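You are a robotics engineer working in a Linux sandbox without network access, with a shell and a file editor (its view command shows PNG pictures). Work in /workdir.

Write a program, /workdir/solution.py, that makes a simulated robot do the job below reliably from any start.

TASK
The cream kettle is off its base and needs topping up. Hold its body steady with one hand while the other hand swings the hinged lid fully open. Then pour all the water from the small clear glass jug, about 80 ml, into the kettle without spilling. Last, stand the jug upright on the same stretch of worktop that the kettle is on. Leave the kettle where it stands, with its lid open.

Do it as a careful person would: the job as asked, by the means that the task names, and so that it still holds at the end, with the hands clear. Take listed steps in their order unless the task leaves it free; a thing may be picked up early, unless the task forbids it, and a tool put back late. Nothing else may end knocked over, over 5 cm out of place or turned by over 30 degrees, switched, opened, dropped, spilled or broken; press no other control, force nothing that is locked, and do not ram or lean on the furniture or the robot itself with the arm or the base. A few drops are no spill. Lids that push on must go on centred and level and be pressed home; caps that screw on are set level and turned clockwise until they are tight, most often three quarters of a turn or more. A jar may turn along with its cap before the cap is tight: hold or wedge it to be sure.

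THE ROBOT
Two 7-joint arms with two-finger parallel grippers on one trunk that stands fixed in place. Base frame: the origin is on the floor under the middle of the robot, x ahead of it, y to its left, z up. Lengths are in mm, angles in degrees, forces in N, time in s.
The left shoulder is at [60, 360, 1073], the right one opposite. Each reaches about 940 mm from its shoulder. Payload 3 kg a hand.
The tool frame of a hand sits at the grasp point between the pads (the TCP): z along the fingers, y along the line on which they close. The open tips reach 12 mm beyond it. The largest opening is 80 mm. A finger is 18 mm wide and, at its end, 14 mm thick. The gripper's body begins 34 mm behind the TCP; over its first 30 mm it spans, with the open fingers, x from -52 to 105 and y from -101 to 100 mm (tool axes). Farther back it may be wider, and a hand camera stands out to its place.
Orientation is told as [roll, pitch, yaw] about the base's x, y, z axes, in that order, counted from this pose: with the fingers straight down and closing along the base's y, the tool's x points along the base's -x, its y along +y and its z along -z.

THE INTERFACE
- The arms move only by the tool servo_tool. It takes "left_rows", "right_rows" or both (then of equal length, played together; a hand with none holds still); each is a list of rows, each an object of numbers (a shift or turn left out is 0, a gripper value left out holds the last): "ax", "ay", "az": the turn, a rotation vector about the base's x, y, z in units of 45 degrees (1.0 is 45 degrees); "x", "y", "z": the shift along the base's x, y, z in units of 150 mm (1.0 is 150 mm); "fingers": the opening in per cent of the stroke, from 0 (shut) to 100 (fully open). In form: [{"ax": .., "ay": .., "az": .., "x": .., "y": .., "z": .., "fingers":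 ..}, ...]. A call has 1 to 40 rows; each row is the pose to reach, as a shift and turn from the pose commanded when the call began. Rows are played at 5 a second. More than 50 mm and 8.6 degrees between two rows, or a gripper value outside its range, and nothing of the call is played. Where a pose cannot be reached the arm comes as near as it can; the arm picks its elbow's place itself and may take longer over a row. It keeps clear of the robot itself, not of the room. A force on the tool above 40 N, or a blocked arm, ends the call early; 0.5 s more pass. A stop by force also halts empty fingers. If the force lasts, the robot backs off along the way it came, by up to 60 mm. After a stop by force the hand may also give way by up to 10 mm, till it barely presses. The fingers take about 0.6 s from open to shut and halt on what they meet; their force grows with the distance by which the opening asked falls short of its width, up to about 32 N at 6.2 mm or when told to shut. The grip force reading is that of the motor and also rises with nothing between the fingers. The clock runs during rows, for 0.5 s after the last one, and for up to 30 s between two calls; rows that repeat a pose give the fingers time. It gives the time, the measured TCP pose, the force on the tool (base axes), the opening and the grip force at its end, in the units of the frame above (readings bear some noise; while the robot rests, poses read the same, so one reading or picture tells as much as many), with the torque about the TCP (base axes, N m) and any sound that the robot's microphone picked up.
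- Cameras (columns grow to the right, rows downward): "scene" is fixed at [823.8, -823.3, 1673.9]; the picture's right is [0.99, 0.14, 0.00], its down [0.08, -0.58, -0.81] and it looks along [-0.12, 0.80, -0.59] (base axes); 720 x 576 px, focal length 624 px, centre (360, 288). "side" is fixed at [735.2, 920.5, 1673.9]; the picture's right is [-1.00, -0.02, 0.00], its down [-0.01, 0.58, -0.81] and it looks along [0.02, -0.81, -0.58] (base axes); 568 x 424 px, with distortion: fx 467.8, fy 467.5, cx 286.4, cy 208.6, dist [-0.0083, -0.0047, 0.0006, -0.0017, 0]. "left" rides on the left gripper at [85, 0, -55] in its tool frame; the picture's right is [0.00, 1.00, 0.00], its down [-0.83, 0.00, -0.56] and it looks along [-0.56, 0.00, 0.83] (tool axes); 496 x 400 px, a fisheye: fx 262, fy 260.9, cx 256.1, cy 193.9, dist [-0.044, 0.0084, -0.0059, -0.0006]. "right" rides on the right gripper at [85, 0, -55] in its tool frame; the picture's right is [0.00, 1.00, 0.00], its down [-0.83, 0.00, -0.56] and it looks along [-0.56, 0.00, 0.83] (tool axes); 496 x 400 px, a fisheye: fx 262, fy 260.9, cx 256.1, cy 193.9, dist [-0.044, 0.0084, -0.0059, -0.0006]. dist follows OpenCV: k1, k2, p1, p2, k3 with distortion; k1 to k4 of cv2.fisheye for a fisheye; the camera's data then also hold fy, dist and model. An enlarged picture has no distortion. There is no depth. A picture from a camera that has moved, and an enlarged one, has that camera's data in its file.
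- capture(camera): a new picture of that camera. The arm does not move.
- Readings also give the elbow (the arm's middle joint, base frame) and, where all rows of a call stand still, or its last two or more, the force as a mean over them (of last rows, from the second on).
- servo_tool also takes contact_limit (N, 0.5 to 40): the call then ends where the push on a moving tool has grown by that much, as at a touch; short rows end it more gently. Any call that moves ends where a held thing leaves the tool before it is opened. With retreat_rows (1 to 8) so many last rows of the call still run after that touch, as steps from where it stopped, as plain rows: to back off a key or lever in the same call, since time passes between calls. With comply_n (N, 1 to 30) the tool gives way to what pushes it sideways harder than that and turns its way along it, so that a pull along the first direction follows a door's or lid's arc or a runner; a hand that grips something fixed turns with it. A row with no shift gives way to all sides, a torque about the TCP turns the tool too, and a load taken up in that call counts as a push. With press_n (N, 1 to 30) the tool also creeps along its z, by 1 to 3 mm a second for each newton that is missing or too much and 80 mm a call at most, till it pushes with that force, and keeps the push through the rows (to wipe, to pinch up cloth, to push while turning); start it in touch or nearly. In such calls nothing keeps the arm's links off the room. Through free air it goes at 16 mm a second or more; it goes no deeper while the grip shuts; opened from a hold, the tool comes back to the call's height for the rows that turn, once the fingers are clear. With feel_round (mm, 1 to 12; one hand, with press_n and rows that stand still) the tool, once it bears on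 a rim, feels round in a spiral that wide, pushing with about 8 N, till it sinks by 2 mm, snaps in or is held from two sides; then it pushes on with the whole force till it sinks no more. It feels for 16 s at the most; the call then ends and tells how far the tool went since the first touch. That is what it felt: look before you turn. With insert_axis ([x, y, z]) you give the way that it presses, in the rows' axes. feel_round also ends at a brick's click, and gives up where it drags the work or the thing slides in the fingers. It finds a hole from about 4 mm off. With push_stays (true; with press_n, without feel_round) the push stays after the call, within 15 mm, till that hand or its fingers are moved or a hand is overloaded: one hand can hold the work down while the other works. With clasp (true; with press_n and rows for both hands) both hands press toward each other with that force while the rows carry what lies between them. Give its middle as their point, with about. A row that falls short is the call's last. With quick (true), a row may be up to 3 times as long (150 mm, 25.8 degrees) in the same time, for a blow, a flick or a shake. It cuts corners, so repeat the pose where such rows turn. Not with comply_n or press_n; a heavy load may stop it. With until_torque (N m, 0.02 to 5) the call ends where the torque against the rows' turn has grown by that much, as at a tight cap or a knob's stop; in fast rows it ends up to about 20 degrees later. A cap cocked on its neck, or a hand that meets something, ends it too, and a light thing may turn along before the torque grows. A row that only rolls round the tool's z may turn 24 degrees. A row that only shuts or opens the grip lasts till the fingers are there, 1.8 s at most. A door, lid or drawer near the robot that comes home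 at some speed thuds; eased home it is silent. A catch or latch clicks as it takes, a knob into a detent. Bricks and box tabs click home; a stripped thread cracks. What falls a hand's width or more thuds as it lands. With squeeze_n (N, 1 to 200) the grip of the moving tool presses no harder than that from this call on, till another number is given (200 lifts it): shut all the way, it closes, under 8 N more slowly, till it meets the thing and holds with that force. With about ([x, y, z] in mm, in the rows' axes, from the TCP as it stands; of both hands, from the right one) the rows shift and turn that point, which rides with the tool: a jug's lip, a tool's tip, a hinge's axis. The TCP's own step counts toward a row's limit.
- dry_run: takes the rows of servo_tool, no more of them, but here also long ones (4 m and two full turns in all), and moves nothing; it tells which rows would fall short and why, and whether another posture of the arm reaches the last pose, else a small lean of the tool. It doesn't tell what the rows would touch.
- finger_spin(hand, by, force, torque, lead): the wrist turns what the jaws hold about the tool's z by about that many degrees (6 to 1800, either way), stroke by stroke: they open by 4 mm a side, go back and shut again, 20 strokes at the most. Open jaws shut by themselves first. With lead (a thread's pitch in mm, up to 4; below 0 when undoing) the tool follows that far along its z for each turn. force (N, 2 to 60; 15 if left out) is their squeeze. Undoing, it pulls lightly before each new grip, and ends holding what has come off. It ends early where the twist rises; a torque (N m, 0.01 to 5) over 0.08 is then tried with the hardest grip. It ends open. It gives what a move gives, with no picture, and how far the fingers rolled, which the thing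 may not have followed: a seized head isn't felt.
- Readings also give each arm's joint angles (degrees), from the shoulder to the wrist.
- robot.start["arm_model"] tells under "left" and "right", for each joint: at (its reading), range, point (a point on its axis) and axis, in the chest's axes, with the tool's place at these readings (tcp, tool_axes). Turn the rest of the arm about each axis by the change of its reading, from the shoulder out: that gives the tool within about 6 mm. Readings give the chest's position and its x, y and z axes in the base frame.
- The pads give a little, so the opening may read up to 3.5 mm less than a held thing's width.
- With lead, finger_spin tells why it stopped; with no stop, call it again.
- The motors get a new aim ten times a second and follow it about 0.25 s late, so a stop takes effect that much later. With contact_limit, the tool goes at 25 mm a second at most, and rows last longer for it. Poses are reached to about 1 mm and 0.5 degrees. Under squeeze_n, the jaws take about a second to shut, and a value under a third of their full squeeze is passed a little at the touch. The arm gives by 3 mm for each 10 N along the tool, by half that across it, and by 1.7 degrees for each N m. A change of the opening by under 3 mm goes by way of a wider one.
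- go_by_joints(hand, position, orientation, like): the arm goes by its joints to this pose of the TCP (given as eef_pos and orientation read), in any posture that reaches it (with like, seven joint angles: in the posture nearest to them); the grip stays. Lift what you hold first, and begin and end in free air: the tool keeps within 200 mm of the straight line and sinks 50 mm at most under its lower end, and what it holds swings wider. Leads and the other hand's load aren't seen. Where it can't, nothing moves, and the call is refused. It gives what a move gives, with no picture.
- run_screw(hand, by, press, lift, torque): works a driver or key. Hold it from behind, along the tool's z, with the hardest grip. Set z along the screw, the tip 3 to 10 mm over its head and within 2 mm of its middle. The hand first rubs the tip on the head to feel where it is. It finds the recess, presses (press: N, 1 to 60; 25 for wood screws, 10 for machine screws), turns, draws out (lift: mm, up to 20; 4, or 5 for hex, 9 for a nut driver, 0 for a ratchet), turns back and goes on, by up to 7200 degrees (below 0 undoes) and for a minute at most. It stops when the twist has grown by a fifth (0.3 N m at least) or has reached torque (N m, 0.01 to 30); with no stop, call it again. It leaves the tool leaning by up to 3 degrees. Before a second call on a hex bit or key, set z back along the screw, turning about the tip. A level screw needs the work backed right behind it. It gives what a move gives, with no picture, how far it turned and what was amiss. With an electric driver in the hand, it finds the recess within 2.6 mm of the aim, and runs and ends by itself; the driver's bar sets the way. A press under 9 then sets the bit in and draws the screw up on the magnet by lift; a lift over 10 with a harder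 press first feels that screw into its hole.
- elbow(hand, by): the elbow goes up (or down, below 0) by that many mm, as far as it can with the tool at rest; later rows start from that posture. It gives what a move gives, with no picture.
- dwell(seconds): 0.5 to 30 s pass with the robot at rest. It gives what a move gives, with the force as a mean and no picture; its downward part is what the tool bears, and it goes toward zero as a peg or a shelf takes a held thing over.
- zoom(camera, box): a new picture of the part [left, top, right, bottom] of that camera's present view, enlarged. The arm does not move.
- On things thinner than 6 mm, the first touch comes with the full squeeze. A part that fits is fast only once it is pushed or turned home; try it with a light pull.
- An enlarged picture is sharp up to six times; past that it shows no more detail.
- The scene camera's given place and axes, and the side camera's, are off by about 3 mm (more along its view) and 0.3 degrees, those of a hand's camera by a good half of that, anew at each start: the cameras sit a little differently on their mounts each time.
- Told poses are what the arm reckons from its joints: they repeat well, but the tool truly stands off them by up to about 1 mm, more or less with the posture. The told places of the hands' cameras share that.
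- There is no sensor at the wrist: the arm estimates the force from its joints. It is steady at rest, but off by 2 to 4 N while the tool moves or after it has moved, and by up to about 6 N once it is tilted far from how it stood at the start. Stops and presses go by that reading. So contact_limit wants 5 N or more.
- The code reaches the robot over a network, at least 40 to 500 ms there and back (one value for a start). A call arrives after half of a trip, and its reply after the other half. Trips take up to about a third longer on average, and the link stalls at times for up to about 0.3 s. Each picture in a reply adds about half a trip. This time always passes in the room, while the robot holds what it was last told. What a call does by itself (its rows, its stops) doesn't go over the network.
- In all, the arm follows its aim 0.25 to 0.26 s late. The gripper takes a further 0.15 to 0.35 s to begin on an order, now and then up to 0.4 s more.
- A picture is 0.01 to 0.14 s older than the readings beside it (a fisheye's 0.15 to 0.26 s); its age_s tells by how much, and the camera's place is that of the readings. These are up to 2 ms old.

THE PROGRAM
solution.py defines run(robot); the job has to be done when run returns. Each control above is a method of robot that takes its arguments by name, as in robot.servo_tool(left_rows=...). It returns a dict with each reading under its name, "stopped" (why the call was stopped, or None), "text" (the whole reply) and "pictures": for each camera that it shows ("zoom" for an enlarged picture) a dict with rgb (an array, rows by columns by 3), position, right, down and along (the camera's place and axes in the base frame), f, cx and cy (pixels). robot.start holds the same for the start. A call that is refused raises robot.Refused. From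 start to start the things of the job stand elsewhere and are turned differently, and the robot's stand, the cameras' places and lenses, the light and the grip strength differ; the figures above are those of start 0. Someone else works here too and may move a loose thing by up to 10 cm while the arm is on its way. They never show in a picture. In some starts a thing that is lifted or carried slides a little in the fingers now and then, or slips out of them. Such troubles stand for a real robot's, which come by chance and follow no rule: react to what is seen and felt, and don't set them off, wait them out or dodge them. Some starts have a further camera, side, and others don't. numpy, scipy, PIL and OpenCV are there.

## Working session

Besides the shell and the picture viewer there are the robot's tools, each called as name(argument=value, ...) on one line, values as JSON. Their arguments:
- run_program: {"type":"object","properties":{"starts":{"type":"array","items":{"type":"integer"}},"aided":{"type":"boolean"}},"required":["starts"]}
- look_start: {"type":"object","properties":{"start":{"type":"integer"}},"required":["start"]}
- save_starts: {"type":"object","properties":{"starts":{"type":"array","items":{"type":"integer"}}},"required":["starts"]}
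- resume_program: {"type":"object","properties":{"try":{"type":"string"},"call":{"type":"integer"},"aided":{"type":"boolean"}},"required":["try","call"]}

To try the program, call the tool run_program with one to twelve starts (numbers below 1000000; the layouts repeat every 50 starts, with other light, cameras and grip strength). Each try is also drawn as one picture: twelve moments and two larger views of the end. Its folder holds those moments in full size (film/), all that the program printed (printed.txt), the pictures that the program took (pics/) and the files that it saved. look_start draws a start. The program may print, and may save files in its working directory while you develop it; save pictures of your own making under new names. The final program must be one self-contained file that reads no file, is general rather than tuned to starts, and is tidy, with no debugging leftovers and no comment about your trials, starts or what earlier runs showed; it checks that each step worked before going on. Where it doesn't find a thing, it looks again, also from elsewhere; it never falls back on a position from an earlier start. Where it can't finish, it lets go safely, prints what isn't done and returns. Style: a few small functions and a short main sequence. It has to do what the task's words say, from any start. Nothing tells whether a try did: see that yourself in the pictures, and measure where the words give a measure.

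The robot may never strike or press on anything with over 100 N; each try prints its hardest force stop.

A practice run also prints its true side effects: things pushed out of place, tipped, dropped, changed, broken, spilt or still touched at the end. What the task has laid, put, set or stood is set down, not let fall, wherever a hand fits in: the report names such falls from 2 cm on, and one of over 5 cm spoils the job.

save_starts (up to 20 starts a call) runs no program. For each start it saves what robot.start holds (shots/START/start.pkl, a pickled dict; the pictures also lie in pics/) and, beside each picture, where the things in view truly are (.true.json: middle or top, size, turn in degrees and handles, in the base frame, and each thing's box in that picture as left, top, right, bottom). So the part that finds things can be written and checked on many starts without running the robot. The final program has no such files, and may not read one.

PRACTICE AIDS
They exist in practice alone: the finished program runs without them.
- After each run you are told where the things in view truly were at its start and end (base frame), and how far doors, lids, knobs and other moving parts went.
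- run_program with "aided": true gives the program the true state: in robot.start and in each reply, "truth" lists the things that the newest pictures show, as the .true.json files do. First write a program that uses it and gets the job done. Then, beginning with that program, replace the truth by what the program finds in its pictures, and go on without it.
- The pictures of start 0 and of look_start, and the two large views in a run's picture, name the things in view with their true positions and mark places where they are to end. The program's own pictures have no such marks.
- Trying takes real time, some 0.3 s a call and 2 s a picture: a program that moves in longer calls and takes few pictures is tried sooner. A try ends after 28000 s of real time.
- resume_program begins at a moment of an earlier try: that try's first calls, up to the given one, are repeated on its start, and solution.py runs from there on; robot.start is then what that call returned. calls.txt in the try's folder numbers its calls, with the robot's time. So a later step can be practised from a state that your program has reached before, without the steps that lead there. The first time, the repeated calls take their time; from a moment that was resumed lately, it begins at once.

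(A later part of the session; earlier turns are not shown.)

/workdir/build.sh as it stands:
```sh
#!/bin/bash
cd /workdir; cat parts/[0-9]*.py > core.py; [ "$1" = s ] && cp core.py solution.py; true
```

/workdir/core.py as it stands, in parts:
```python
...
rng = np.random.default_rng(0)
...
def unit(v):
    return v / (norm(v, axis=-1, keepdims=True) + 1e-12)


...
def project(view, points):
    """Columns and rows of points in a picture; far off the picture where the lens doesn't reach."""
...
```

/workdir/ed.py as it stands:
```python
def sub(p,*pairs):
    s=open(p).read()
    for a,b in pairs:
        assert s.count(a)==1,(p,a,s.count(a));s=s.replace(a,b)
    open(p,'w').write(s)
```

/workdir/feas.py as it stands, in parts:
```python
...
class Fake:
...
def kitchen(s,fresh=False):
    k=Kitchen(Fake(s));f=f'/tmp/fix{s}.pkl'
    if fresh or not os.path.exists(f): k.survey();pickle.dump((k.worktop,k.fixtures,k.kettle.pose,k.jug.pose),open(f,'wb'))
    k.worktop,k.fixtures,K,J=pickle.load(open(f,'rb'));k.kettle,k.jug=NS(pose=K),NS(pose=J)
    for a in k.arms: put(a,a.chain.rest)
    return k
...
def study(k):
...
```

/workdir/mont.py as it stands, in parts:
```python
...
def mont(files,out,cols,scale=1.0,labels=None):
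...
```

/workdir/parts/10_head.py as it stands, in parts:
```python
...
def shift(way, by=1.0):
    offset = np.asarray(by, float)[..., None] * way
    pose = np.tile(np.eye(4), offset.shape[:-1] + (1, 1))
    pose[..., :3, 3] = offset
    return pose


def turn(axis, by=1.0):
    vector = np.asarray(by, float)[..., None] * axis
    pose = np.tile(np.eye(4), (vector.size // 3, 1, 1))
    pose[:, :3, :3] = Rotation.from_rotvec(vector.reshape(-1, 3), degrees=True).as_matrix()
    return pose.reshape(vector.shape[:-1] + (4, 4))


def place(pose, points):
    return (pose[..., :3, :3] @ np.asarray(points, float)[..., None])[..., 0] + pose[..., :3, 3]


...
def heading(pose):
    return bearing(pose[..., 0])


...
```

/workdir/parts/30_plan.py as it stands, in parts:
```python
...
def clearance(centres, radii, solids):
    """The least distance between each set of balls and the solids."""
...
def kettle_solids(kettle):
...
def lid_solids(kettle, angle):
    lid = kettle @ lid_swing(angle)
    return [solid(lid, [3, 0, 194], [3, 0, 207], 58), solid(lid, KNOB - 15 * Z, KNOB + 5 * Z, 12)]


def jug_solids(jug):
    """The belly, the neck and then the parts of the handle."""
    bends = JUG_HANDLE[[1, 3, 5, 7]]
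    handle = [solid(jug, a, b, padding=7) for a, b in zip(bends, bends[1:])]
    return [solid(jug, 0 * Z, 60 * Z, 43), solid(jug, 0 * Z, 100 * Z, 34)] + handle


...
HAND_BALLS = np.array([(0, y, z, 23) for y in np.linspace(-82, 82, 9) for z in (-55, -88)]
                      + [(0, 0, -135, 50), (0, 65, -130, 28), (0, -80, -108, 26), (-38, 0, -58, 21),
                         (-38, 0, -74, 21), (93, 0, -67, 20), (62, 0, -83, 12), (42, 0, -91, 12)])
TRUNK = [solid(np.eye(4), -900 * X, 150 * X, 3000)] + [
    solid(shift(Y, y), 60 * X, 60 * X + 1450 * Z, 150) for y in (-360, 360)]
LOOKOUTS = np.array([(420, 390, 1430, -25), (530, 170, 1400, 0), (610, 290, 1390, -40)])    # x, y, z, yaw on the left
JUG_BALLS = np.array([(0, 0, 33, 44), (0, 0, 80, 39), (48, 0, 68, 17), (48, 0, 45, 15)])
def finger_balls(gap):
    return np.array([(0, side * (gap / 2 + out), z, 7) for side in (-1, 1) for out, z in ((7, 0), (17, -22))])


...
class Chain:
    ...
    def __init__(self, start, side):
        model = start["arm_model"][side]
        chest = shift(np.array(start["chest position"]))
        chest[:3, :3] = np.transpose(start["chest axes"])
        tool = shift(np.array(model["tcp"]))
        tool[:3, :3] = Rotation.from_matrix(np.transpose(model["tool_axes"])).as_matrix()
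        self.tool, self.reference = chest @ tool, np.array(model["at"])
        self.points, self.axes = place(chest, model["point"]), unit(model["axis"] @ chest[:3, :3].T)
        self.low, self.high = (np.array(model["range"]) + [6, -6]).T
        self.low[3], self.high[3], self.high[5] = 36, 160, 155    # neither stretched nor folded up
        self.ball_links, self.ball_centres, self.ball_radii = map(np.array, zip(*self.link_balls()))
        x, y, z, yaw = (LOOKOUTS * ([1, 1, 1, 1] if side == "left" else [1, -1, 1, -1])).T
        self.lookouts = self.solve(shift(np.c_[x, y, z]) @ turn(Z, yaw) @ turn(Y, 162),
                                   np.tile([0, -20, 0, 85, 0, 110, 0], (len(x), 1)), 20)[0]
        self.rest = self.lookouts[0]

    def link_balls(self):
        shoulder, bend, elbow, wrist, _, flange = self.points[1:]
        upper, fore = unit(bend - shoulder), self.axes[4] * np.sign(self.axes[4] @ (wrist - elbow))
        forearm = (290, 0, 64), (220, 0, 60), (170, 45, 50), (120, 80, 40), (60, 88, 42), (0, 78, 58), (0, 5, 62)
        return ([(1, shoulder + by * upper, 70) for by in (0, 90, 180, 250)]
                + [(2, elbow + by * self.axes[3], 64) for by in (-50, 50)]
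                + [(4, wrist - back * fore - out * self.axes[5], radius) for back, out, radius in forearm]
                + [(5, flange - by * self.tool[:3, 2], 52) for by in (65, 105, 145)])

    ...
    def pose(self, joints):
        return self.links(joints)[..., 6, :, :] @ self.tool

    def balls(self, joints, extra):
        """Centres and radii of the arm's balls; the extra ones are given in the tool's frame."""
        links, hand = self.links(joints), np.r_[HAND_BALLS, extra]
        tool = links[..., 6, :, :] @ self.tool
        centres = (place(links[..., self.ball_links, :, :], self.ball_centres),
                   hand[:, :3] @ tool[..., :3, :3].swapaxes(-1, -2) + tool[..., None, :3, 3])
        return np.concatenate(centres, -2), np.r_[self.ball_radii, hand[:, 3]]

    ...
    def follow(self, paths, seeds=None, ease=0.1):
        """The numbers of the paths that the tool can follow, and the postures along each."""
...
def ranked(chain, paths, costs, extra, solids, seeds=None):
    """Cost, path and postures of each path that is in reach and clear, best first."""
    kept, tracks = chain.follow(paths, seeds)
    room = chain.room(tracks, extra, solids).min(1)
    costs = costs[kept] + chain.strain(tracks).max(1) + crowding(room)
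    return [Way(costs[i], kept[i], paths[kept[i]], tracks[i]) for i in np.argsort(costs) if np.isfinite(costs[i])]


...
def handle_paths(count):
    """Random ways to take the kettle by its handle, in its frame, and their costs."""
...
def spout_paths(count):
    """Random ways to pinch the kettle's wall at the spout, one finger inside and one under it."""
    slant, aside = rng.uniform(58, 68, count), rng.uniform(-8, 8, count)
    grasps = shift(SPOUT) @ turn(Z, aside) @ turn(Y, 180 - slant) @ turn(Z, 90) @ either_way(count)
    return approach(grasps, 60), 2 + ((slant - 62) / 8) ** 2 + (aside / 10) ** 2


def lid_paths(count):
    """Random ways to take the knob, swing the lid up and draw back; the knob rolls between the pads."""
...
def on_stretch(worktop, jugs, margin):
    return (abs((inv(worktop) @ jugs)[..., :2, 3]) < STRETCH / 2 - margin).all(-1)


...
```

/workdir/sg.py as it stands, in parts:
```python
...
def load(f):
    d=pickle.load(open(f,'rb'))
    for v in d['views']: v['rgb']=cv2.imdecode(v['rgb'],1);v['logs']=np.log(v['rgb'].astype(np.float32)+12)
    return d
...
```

View /workdir/v/a.png

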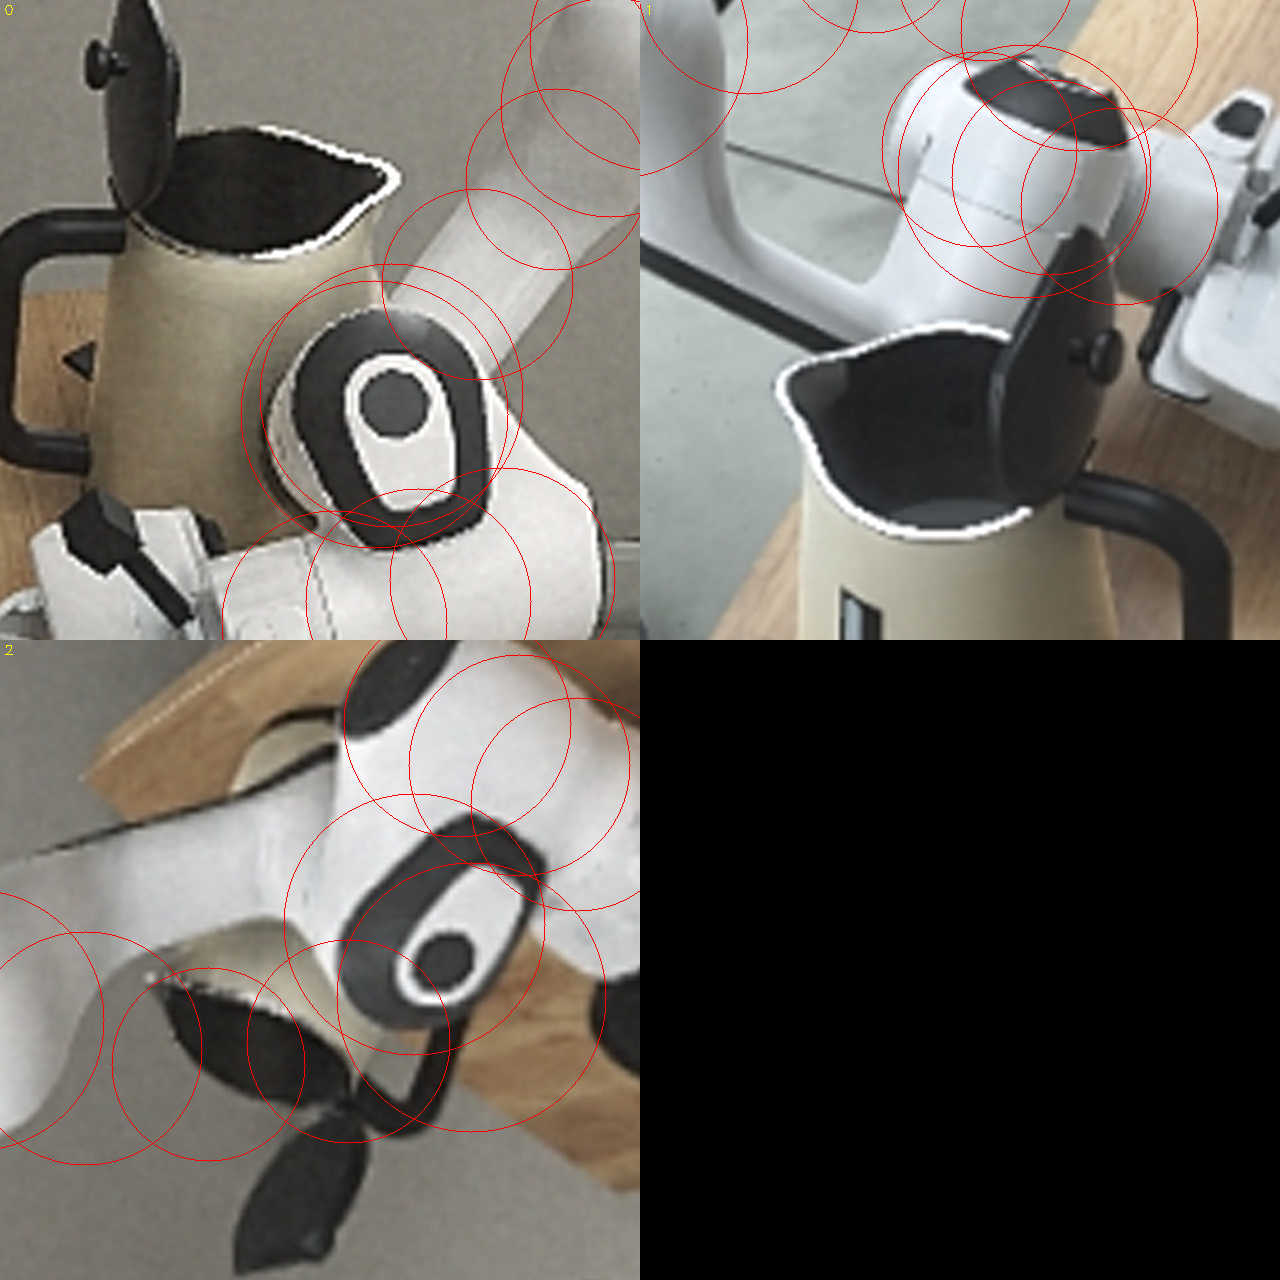

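```bash
cd /workdir; python - <<'E'
from core import *
import feas
for s in (0,5,29):
  st=feas.Fake(s).start
  for side in ('left','right'):
    m=st['arm_model'][side];print(s,side,m['at'],np.round(m['axis'],2).tolist(),np.round(m['point']).tolist() if s==0 else '',m['tcp'])
E
sed -i 's/wrist - back \* fore - out \* self.axes\[5\]/wrist - back * fore + out * self.axes[5]/' parts/30_plan.py; ./build.sh
cat > ao.py <<'E'
from core import *
import feas,kp,glob,dev,sys,re,pickle
from sg import load
ims=[]
for a in sys.argv[1:]:
    r,n=a.split(':');s=int(r.split('start')[1])%50;k=feas.kitchen(s);d=load(f'runs/{r}/moved{int(n):02d}.pkl')
    call=int([l for l in open(f'runs/{r}/log.txt') if f'#{n} ' in l][0].split()[0]);Q={}
    for l in open(f'runs/{r}/trace.txt'):
        w=l.split()
        if w[0].isdigit() and int(w[0])<=call and ' q ' in l: Q[w[3]]=np.array(eval(re.search(r'q (\[.*?\])',l)[1]),float)
    A=k.arms[d['hand']=='right'];ce,rad=A.chain.balls(Q[A.side[0]],finger_balls(80))
    for v in d['views']:
        if v['camera'] not in('scene','side'): continue
        u=np.transpose(project(v,ce[3:]));m=(u.max(0)+u.min(0))/2;h=(u.max(0)-u.min(0)).max()/2+45;z=240/h
        im=cv2.warpAffine(v['rgb'][...,::-1].copy(),np.array([[z,0,(h-m[0])*z],[0,z,(h-m[1])*z]]),(480,480),flags=cv2.INTER_CUBIC);M=np.zeros((480,480),np.uint8)
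        S=unit(rng.normal(size=(400,3)))
        for p,rr in zip(ce,rad): cv2.fillConvexPoly(M,cv2.convexHull(((np.transpose(project(v,p+rr*S))-m+h)*z).round().astype(np.int32)),255)
        cv2.drawContours(im,cv2.findContours(M,cv2.RETR_LIST,cv2.CHAIN_APPROX_NONE)[0],-1,(0,0,255),1);ims.append(im)
dev.mont(ims,'v/a.png',4)
E
python ao.py 025_start79:6 025_start79:10 025_start72:6 025_start72:11 025_start78:10 025_start73:10
```

```text
0 left [9.47, -25.77, 6.16, 102.97, 2.77, 102.63, 15.6] [[0.0, 0.0, -1.0], [0.16, 0.99, 0.0], [0.43, -0.07, -0.9], [0.26, 0.96, 0.05], [-0.94, 0.26, -0.22], [0.27, 0.96, -0.0], [-0.0, 0.0, 1.0]] [[60.0, 360.0, 0.0], [60.0, 360.0, 0.0], [-76.0, 383.0, 285.0], [-4.0, 362.0, 320.0], [338.0, 262.0, 485.0], [338.0, 262.0, 485.0], [423.0, 238.0, 378.0]] [423.1, 238.1, 277.8]
0 right [16.74, -13.1, 8.46, 88.77, 1.97, 104.25, 25.44] [[0.0, 0.0, 1.0], [-0.29, 0.96, 0.0], [-0.22, -0.07, 0.97], [-0.42, 0.91, -0.03], [0.88, 0.42, 0.24], [-0.43, 0.9, -0.0], [-0.0, -0.0, -1.0]] [[60.0, -360.0, 0.0], [60.0, -360.0, 0.0], [-9.0, -381.0, 308.0], [64.0, -346.0, 326.0], [381.0, -192.0, 500.0], [381.0, -192.0, 500.0], [460.0, -154.0, 393.0]] [459.9, -154.4, 293.2]
5 left [20.98, -10.52, 15.38, 80.0, 3.05, 110.11, 37.18] [[0.0, 0.0, -1.0], [0.36, 0.93, 0.0], [0.17, -0.07, -0.98], [0.59, 0.81, 0.05], [-0.75, 0.57, -0.34], [0.6, 0.8, -0.0], [0.0, 0.0, 1.0]]  [403.6, 74.8, 327.8]
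5 right [8.29, -20.34, 5.0, 94.11, 1.86, 106.05, 13.5] [[0.0, 0.0, 1.0], [-0.14, 0.99, 0.0], [-0.34, -0.05, 0.94], [-0.22, 0.97, -0.03], [0.93, 0.22, 0.28], [-0.23, 0.97, 0.0], [0.0, 0.0, -1.0]]  [448.2, -253.6, 304.0]
29 left [40.97, -12.3, 5.76, 75.85, 1.36, 116.37, 47.17] [[0.0, 0.0, -1.0], [0.66, 0.76, 0.0], [0.16, -0.14, -0.98], [0.73, 0.69, 0.02], [-0.61, 0.66, -0.44], [0.73, 0.68, 0.0], [-0.0, 0.0, 1.0]]  [331.5, 53.8, 363.8]
29 right [0.01, -21.51, 2.6, 94.84, 1.02, 106.74, 2.8] [[0.0, 0.0, 1.0], [-0.0, 1.0, 0.0], [-0.37, -0.0, 0.93], [-0.04, 1.0, -0.02], [0.96, 0.05, 0.29], [-0.05, 1.0, 0.0], [-0.0, 0.0, -1.0]]  [452.2, -334.3, 306.1]
```

View /workdir/v/a.png

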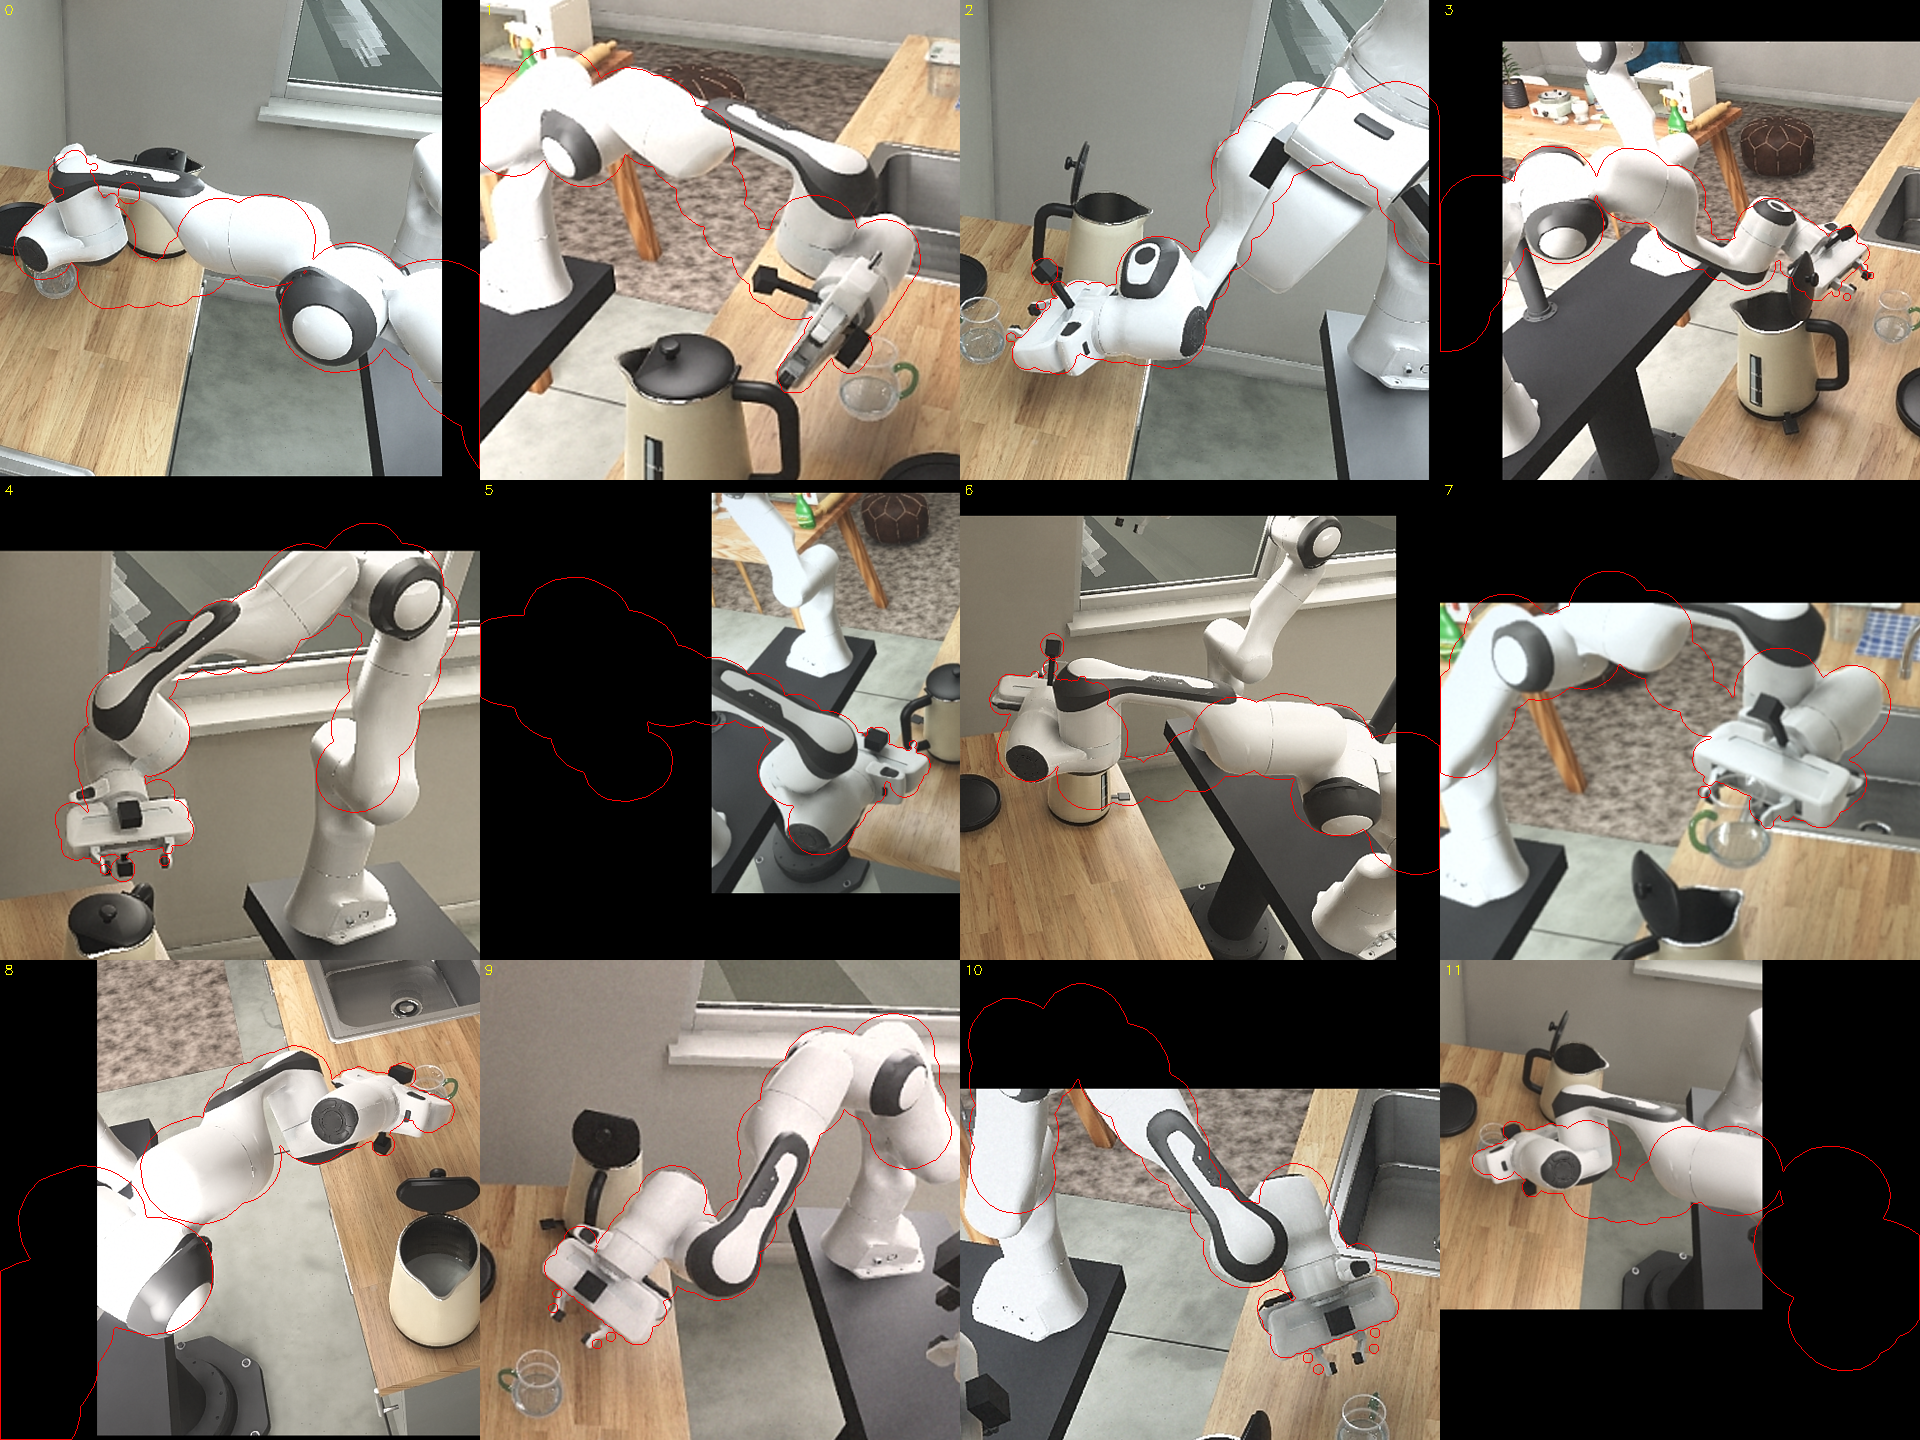

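```bash
cd /workdir; python - <<'E'
from ed import sub
sub('parts/30_plan.py',
('''        model = start["arm_model"][side]
''','''        model, mirror = start["arm_model"][side], 1 if side == "left" else -1
'''),
('zip(*self.link_balls()))','zip(*self.link_balls(mirror)))'),
('(LOOKOUTS * ([1, 1, 1, 1] if side == "left" else [1, -1, 1, -1])).T','(LOOKOUTS * [1, mirror, 1, mirror]).T'),
('''    def link_balls(self):
''','''    def link_balls(self, mirror):
        """Link, centre and radius of the balls that cover the arm; the forearm bends out to one side."""
'''),
('''        upper, fore = unit(bend - shoulder), self.axes[4] * np.sign(self.axes[4] @ (wrist - elbow))
''','''        upper, fore, aside = unit(bend - shoulder), -mirror * self.axes[4], -mirror * self.axes[5]
'''),
('wrist - back * fore + out * self.axes[5]','wrist - back * fore + out * aside'),
('''                      + [(0, 0, -135, 50), (0, 65, -130, 28), (0, -80, -108, 26), (-38, 0, -58, 21),
                         (-38, 0, -74, 21), (93, 0, -67, 20), (62, 0, -83, 12), (42, 0, -91, 12)])
''','''                      + [(0, 0, -135, 50), (0, 65, -130, 28), (0, -65, -130, 28), (0, 80, -108, 26),
                         (0, -80, -108, 26), (-38, 0, -58, 21), (-38, 0, -74, 21),
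                         (93, 0, -67, 20), (62, 0, -83, 12), (42, 0, -91, 12)])
'''))
E
./build.sh; python ao.py 025_start79:6 025_start75:10 025_start72:11 025_start73:10 025_start71:10 025_start2:16
```

```text
(no output)
```

View /workdir/v/a.png

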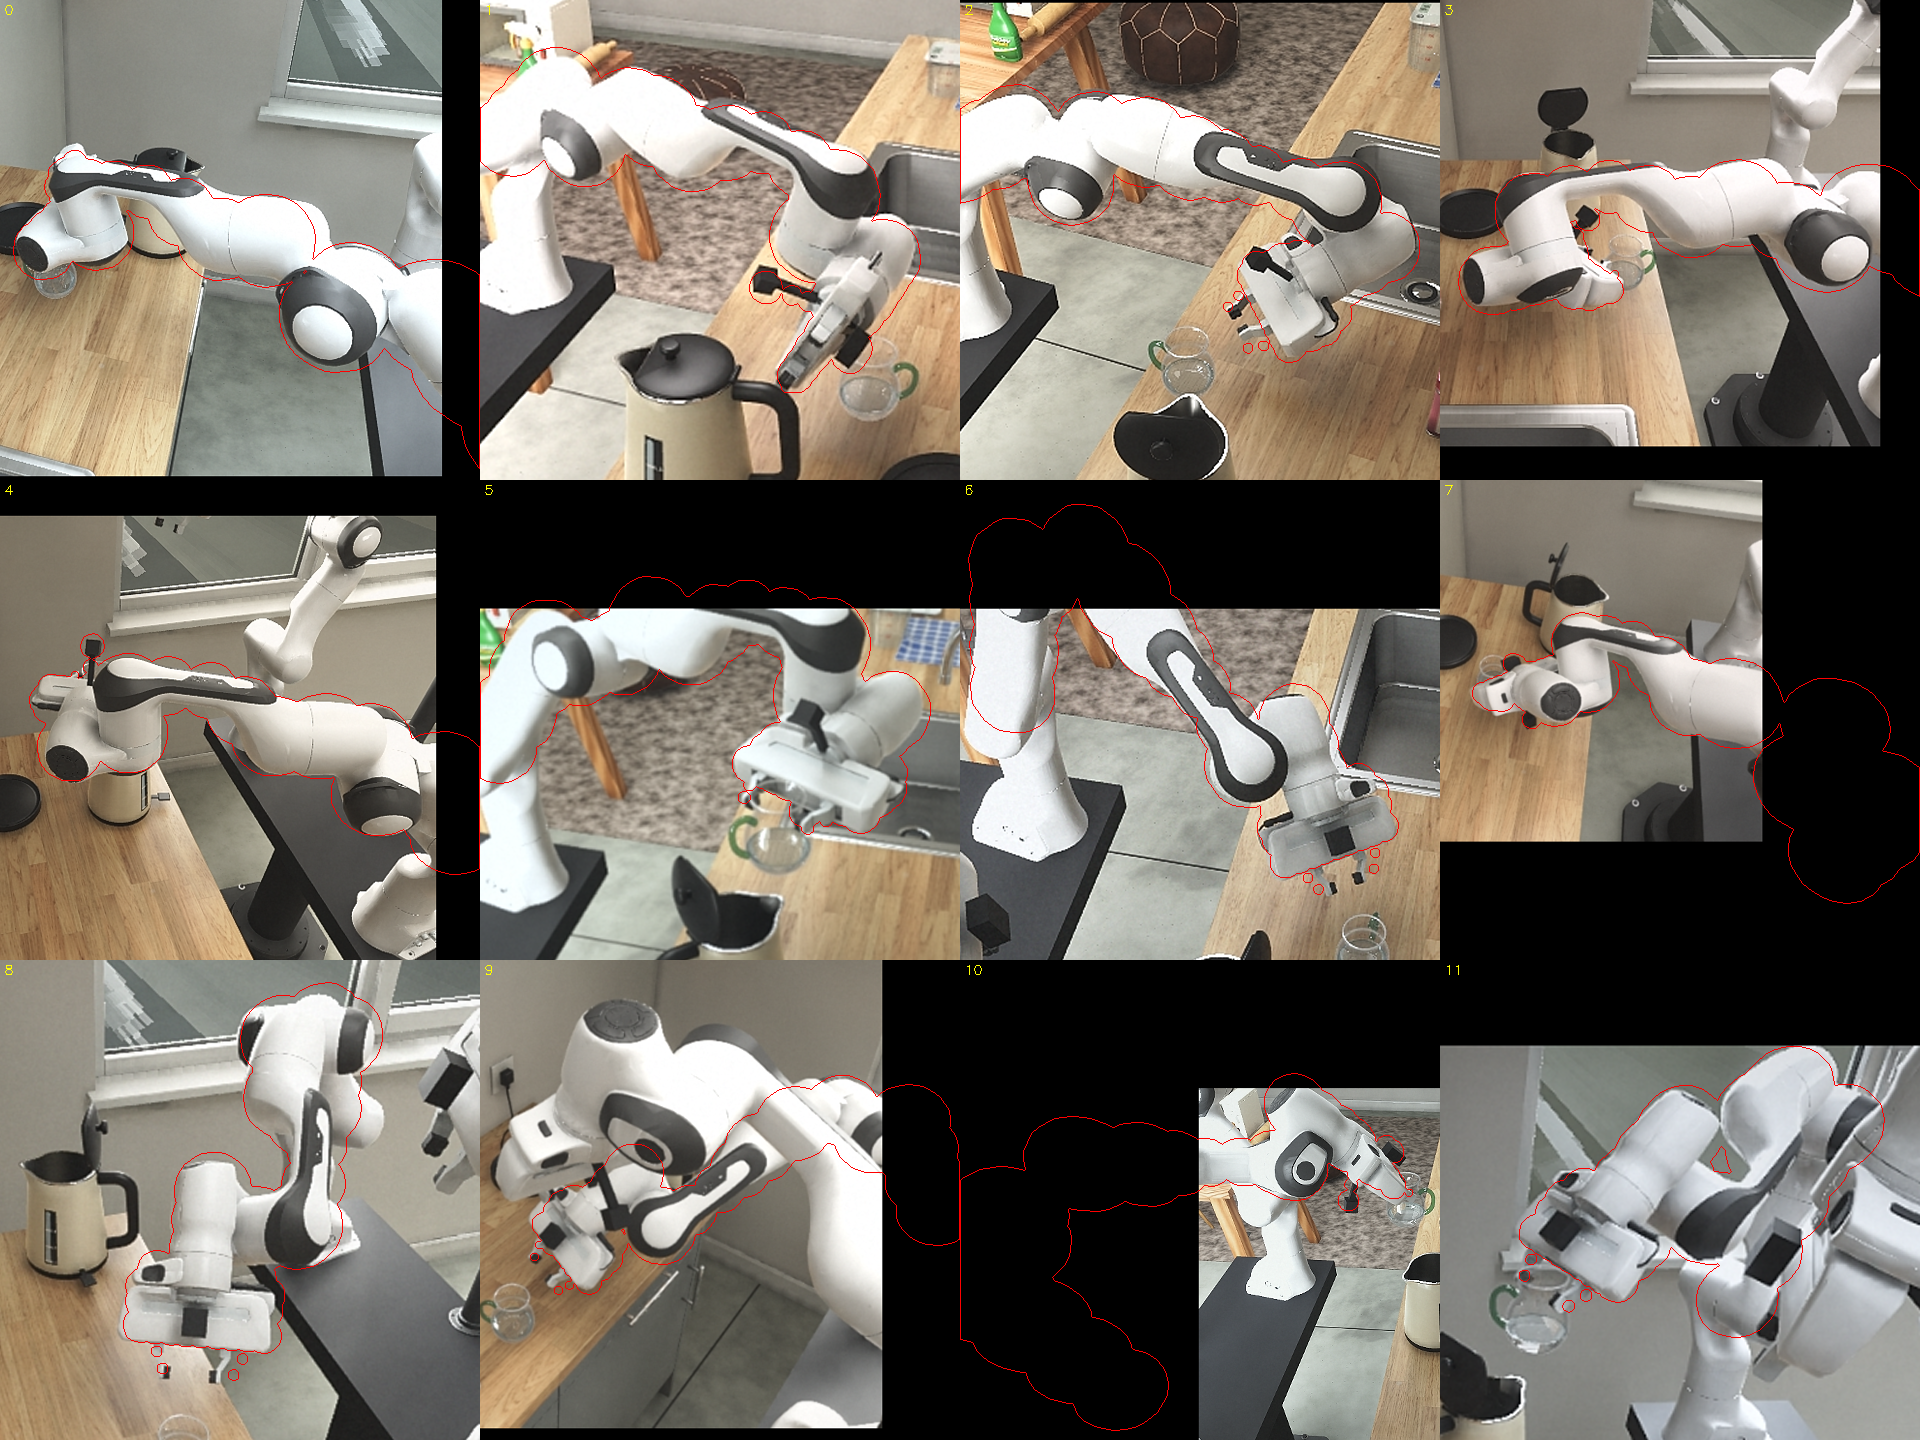

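```bash
cd /workdir; ./build.sh s; cat > syn.py <<'E'
from feas import *
def make(n):
    r=np.random.default_rng(n)
    while True:
        i,j=r.integers(0,30,2);k=kitchen(i);W,_,_,J=pickle.load(open(f'/tmp/fix{j}.pkl','rb'))
        if abs(heading(W)-heading(k.worktop))>10: continue
        k.kettle.pose=k.kettle.pose@turn(Z,r.uniform(0,360))@shift(X,r.uniform(0,15));k.jug.pose=J@turn(Z,r.uniform(0,360))@shift(X,r.uniform(0,15))
        if on_stretch(k.worktop,k.jug.pose,15) and clearance(place(k.jug.pose,JUG_BALLS[:,:3]),JUG_BALLS[:,3],k.fixtures[1:]+kettle_solids(k.kettle.pose))>45: return i,j,k
if __name__=='__main__':
  for n in eval(sys.argv[1]):
    i,j,k=make(n);print(n,i,j,study(k),flush=True)
E
export OMP_NUM_THREADS=1 OPENBLAS_NUM_THREADS=1; (python feas.py 'range(0,30,2)' > /tmp/f0.txt 2>&1; python syn.py 'range(0,120,2)' > /tmp/s0.txt 2>&1 ) & (python feas.py 'range(1,30,2)' > /tmp/f1.txt 2>&1;  python syn.py 'range(1,120,2)' > /tmp/s1.txt 2>&1 ); wait; sort -n /tmp/f0.txt /tmp/f1.txt | grep -E 'NO|Error'; cat /tmp/s?.txt | wc -l; grep -hE 'NO|Error' /tmp/s?.txt
```

```text
Still running in the background as job /tmp/bash_jobs.1000/69b3508fe2a9 (pid 7040).
```

```bash
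cat /tmp/bash_jobs.1000/69b3508fe2a9/stdout; cat /tmp/s?.txt /tmp/f?.txt | python -c "
import sys,re,numpy as np
L=[];J=[]
for l in sys.stdin:
    m=re.findall(r'([\d.]+)\+([\d.]+)',l)
    if len(m)==2:
        a,b=[float(x)+float(y) for x,y in m];L.append(a);J.append(b)
        if a>11 or b>15: print(l.strip())
print(np.percentile(L,[50,90,99]),np.percentile(J,[50,90,99]))"
```

```text
120
2 25 7  Vr 1 dq122 - - NOLID 3s | Vl 1 dq65 - - r 2.3+5.3 a45 az140 cam- h105 to-68 dq39 - - L0.7 - - 8s
14 4 24  Vl 1 dq105 - - NOLID 4s | Vl 3 dq95 - - l 1.7+5.6 a53 az-172 cam- h87 to-77 dq37 - 4:1.1 L0.5 4:1.1 - 13s
26 25 14  Vr 2 dq130 - - NOLID 3s | Vl 1 dq85 - - r 2.0+5.6 a48 az140 cam- h97 to80 dq34 4:1.0 4:1.1 L0.6 4:1.1 4:1.0 15s
36 13 15  Vr 4 dq126 - - NOLID 2s | Vl 1 dq49 - - l 1.3+5.4 a8 az-22 cam+ h90 to50 dq43 - 4:1.1 L1.1 4:1.1 - 5s
42 15 11  Vr 6 dq109 - - NOLID 4s | Vl 5 dq80 - - r 2.3+5.5 a54 az-143 cam- h107 to-83 dq48 4:1.0 4:1.0 L1.0 4:1.0 4:1.0 25s
82 25 28  Vr 8 dq130 - - NOLID 4s | Vl 5 dq77 - - r 1.3+4.5 a22 az13 cam+ h66 to-58 dq55 4:1.0 4:1.0 L1.1 4:1.0 4:1.0 20s
5 22 7  Vl 4 dq90 - - NOLID 2s | Vl 1 dq94 - - r 2.4+5.3 a46 az-158 cam- h77 to-73 dq43 4:1.0 - L0.7 - 4:1.0 14s
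21 26 5  Vr 6 dq90 - - lH 2.0+3.4 - - - - 9s | Vl 4 dq91 - - NOJUG 13s
43 25 22  Vr 1 dq102 - - NOLID 2s | Vl 5 dq105 - - l 3.7+7.0 a18 az-61 cam+ h86 to56 dq34 - 4:1.4 L0.9 4:1.3 - 11s
91 7 5  Vr 1 dq101 - - NOLID 3s | Vl 1 dq92 - - r 1.9+5.9 a54 az-138 cam- h111 to-82 dq36 4:1.0 4:1.1 L0.6 4:1.1 4:1.0 21s
97 4 20  Vl 6 dq114 - - NOLID 4s | Vl 4 dq80 - - l 1.4+6.3 a17 az29 cam+ h108 to49 dq26 - 4:1.3 L1.3 4:1.5 - 10s
117 4 25  Vl 0 dq87 - - NOLID 4s | Vl 0 dq52 - - l 1.5+6.0 a55 az168 cam- h108 to-83 dq38 - 4:1.0 L0.4 4:1.0 - 15s
24  Vl 4 dq91 - - lH 2.0+3.9 - - - - 5s | Vl 1 dq113 - - l 8.4+13.6 a31 az137 cam- h123 to-56 dq88 - 4:1.0 L4.3 4:1.2 - 19s
[5.7   7.7   8.663] [ 8.5   11.12  14.641]
```

```bash
cd /workdir; cat > nl.py <<'E'
from syn import *
for n in (2,14,26,36,42,82,5,43,91,97,117):
    i,j,k=make(n);K=k.kettle.pose;S=k.fixtures+jug_solids(k.jug.pose)+kettle_solids(K)+lid_solids(K,0);o=[]
    for a in k.arms:
        p,c=lid_paths(1500);o.append((a.side[0],len(a.chain.follow(K@p)[0]),len(ranked(a.chain,K@p,c,finger_balls(56),S))))
        p,c=handle_paths(3000);o.append(len(ranked(a.chain,K@p,c,finger_balls(56),S+lid_solids(K,81))))
        p,c=spout_paths(500);o.append(len(ranked(a.chain,K@p,c,np.empty((0,4)),S+lid_solids(K,81))))
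    print(n,K[:2,3].round(),round(heading(K)),o)
print([(*kitchen(s).kettle.pose[:2,3].round().astype(int).tolist(),round(heading(kitchen(s).kettle.pose))) for s in range(30)])
i,j,k=make(21);print(k.kettle.pose[:2,3],heading(k.kettle.pose),k.jug.pose[:2,3],heading(k.jug.pose))
print(np.array(Fake(0).start['arm_model']['left']['range']))
E
python nl.py
```

```text
2 [723. -40.] 33 [('l', 0, 0), 106, 322, ('r', 0, 0), 0, 264]
14 [660.  42.] -4 [('l', 0, 0), 2, 448, ('r', 0, 0), 7, 389]
26 [714. -46.] 10 [('l', 0, 0), 3, 345, ('r', 0, 0), 0, 379]
36 [696. -61.] 35 [('l', 0, 0), 163, 320, ('r', 0, 0), 0, 280]
42 [650. -64.] 21 [('l', 0, 0), 73, 285, ('r', 0, 0), 0, 277]
82 [718. -46.] 6 [('l', 0, 0), 0, 366, ('r', 0, 0), 0, 420]
5 [633. -18.] 24 [('l', 0, 0), 170, 304, ('r', 0, 0), 0, 277]
43 [719. -44.] 20 [('l', 0, 0), 17, 289, ('r', 0, 0), 0, 295]
91 [ 704. -180.] 46 [('l', 0, 0), 124, 0, ('r', 0, 0), 9, 372]
97 [656.  45.] 22 [('l', 0, 0), 78, 321, ('r', 0, 0), 0, 345]
117 [649.  42.] -20 [('l', 0, 0), 0, 290, ('r', 0, 0), 102, 288]
[(689, 92, -86), (549, -162, -45), (577, -8, 35), (617, -105, 84), (649, 42, -134), (573, -142, -47), (555, -145, 89), (695, -189, 105), (573, -177, -44), (583, -141, 30), (631, -229, -9), (593, -76, -52), (637, -118, 124), (686, -69, -157), (593, -209, -72), (641, -67, 47), (636, -198, -99), (637, 31, 161), (685, 5, -153), (548, 301, -101), (659, 129, -119), (634, -242, 157), (620, -24, -132), (565, -175, -9), (586, -12, 58), (713, -47, -75), (622, -143, -159), (638, -30, -84), (654, -241, 75), (639, -196, 5)]
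[ 624.38896713 -128.12122852] 82.54631246815762 [706.17506125  70.46230027] 41.02099853856731
[[-164.  164.]
 [ -99.   99.]
 [-164.  164.]
 [   6.  174.]
 [-164.  164.]
 [ -33.  179.]
 [-209.  119.]]
```

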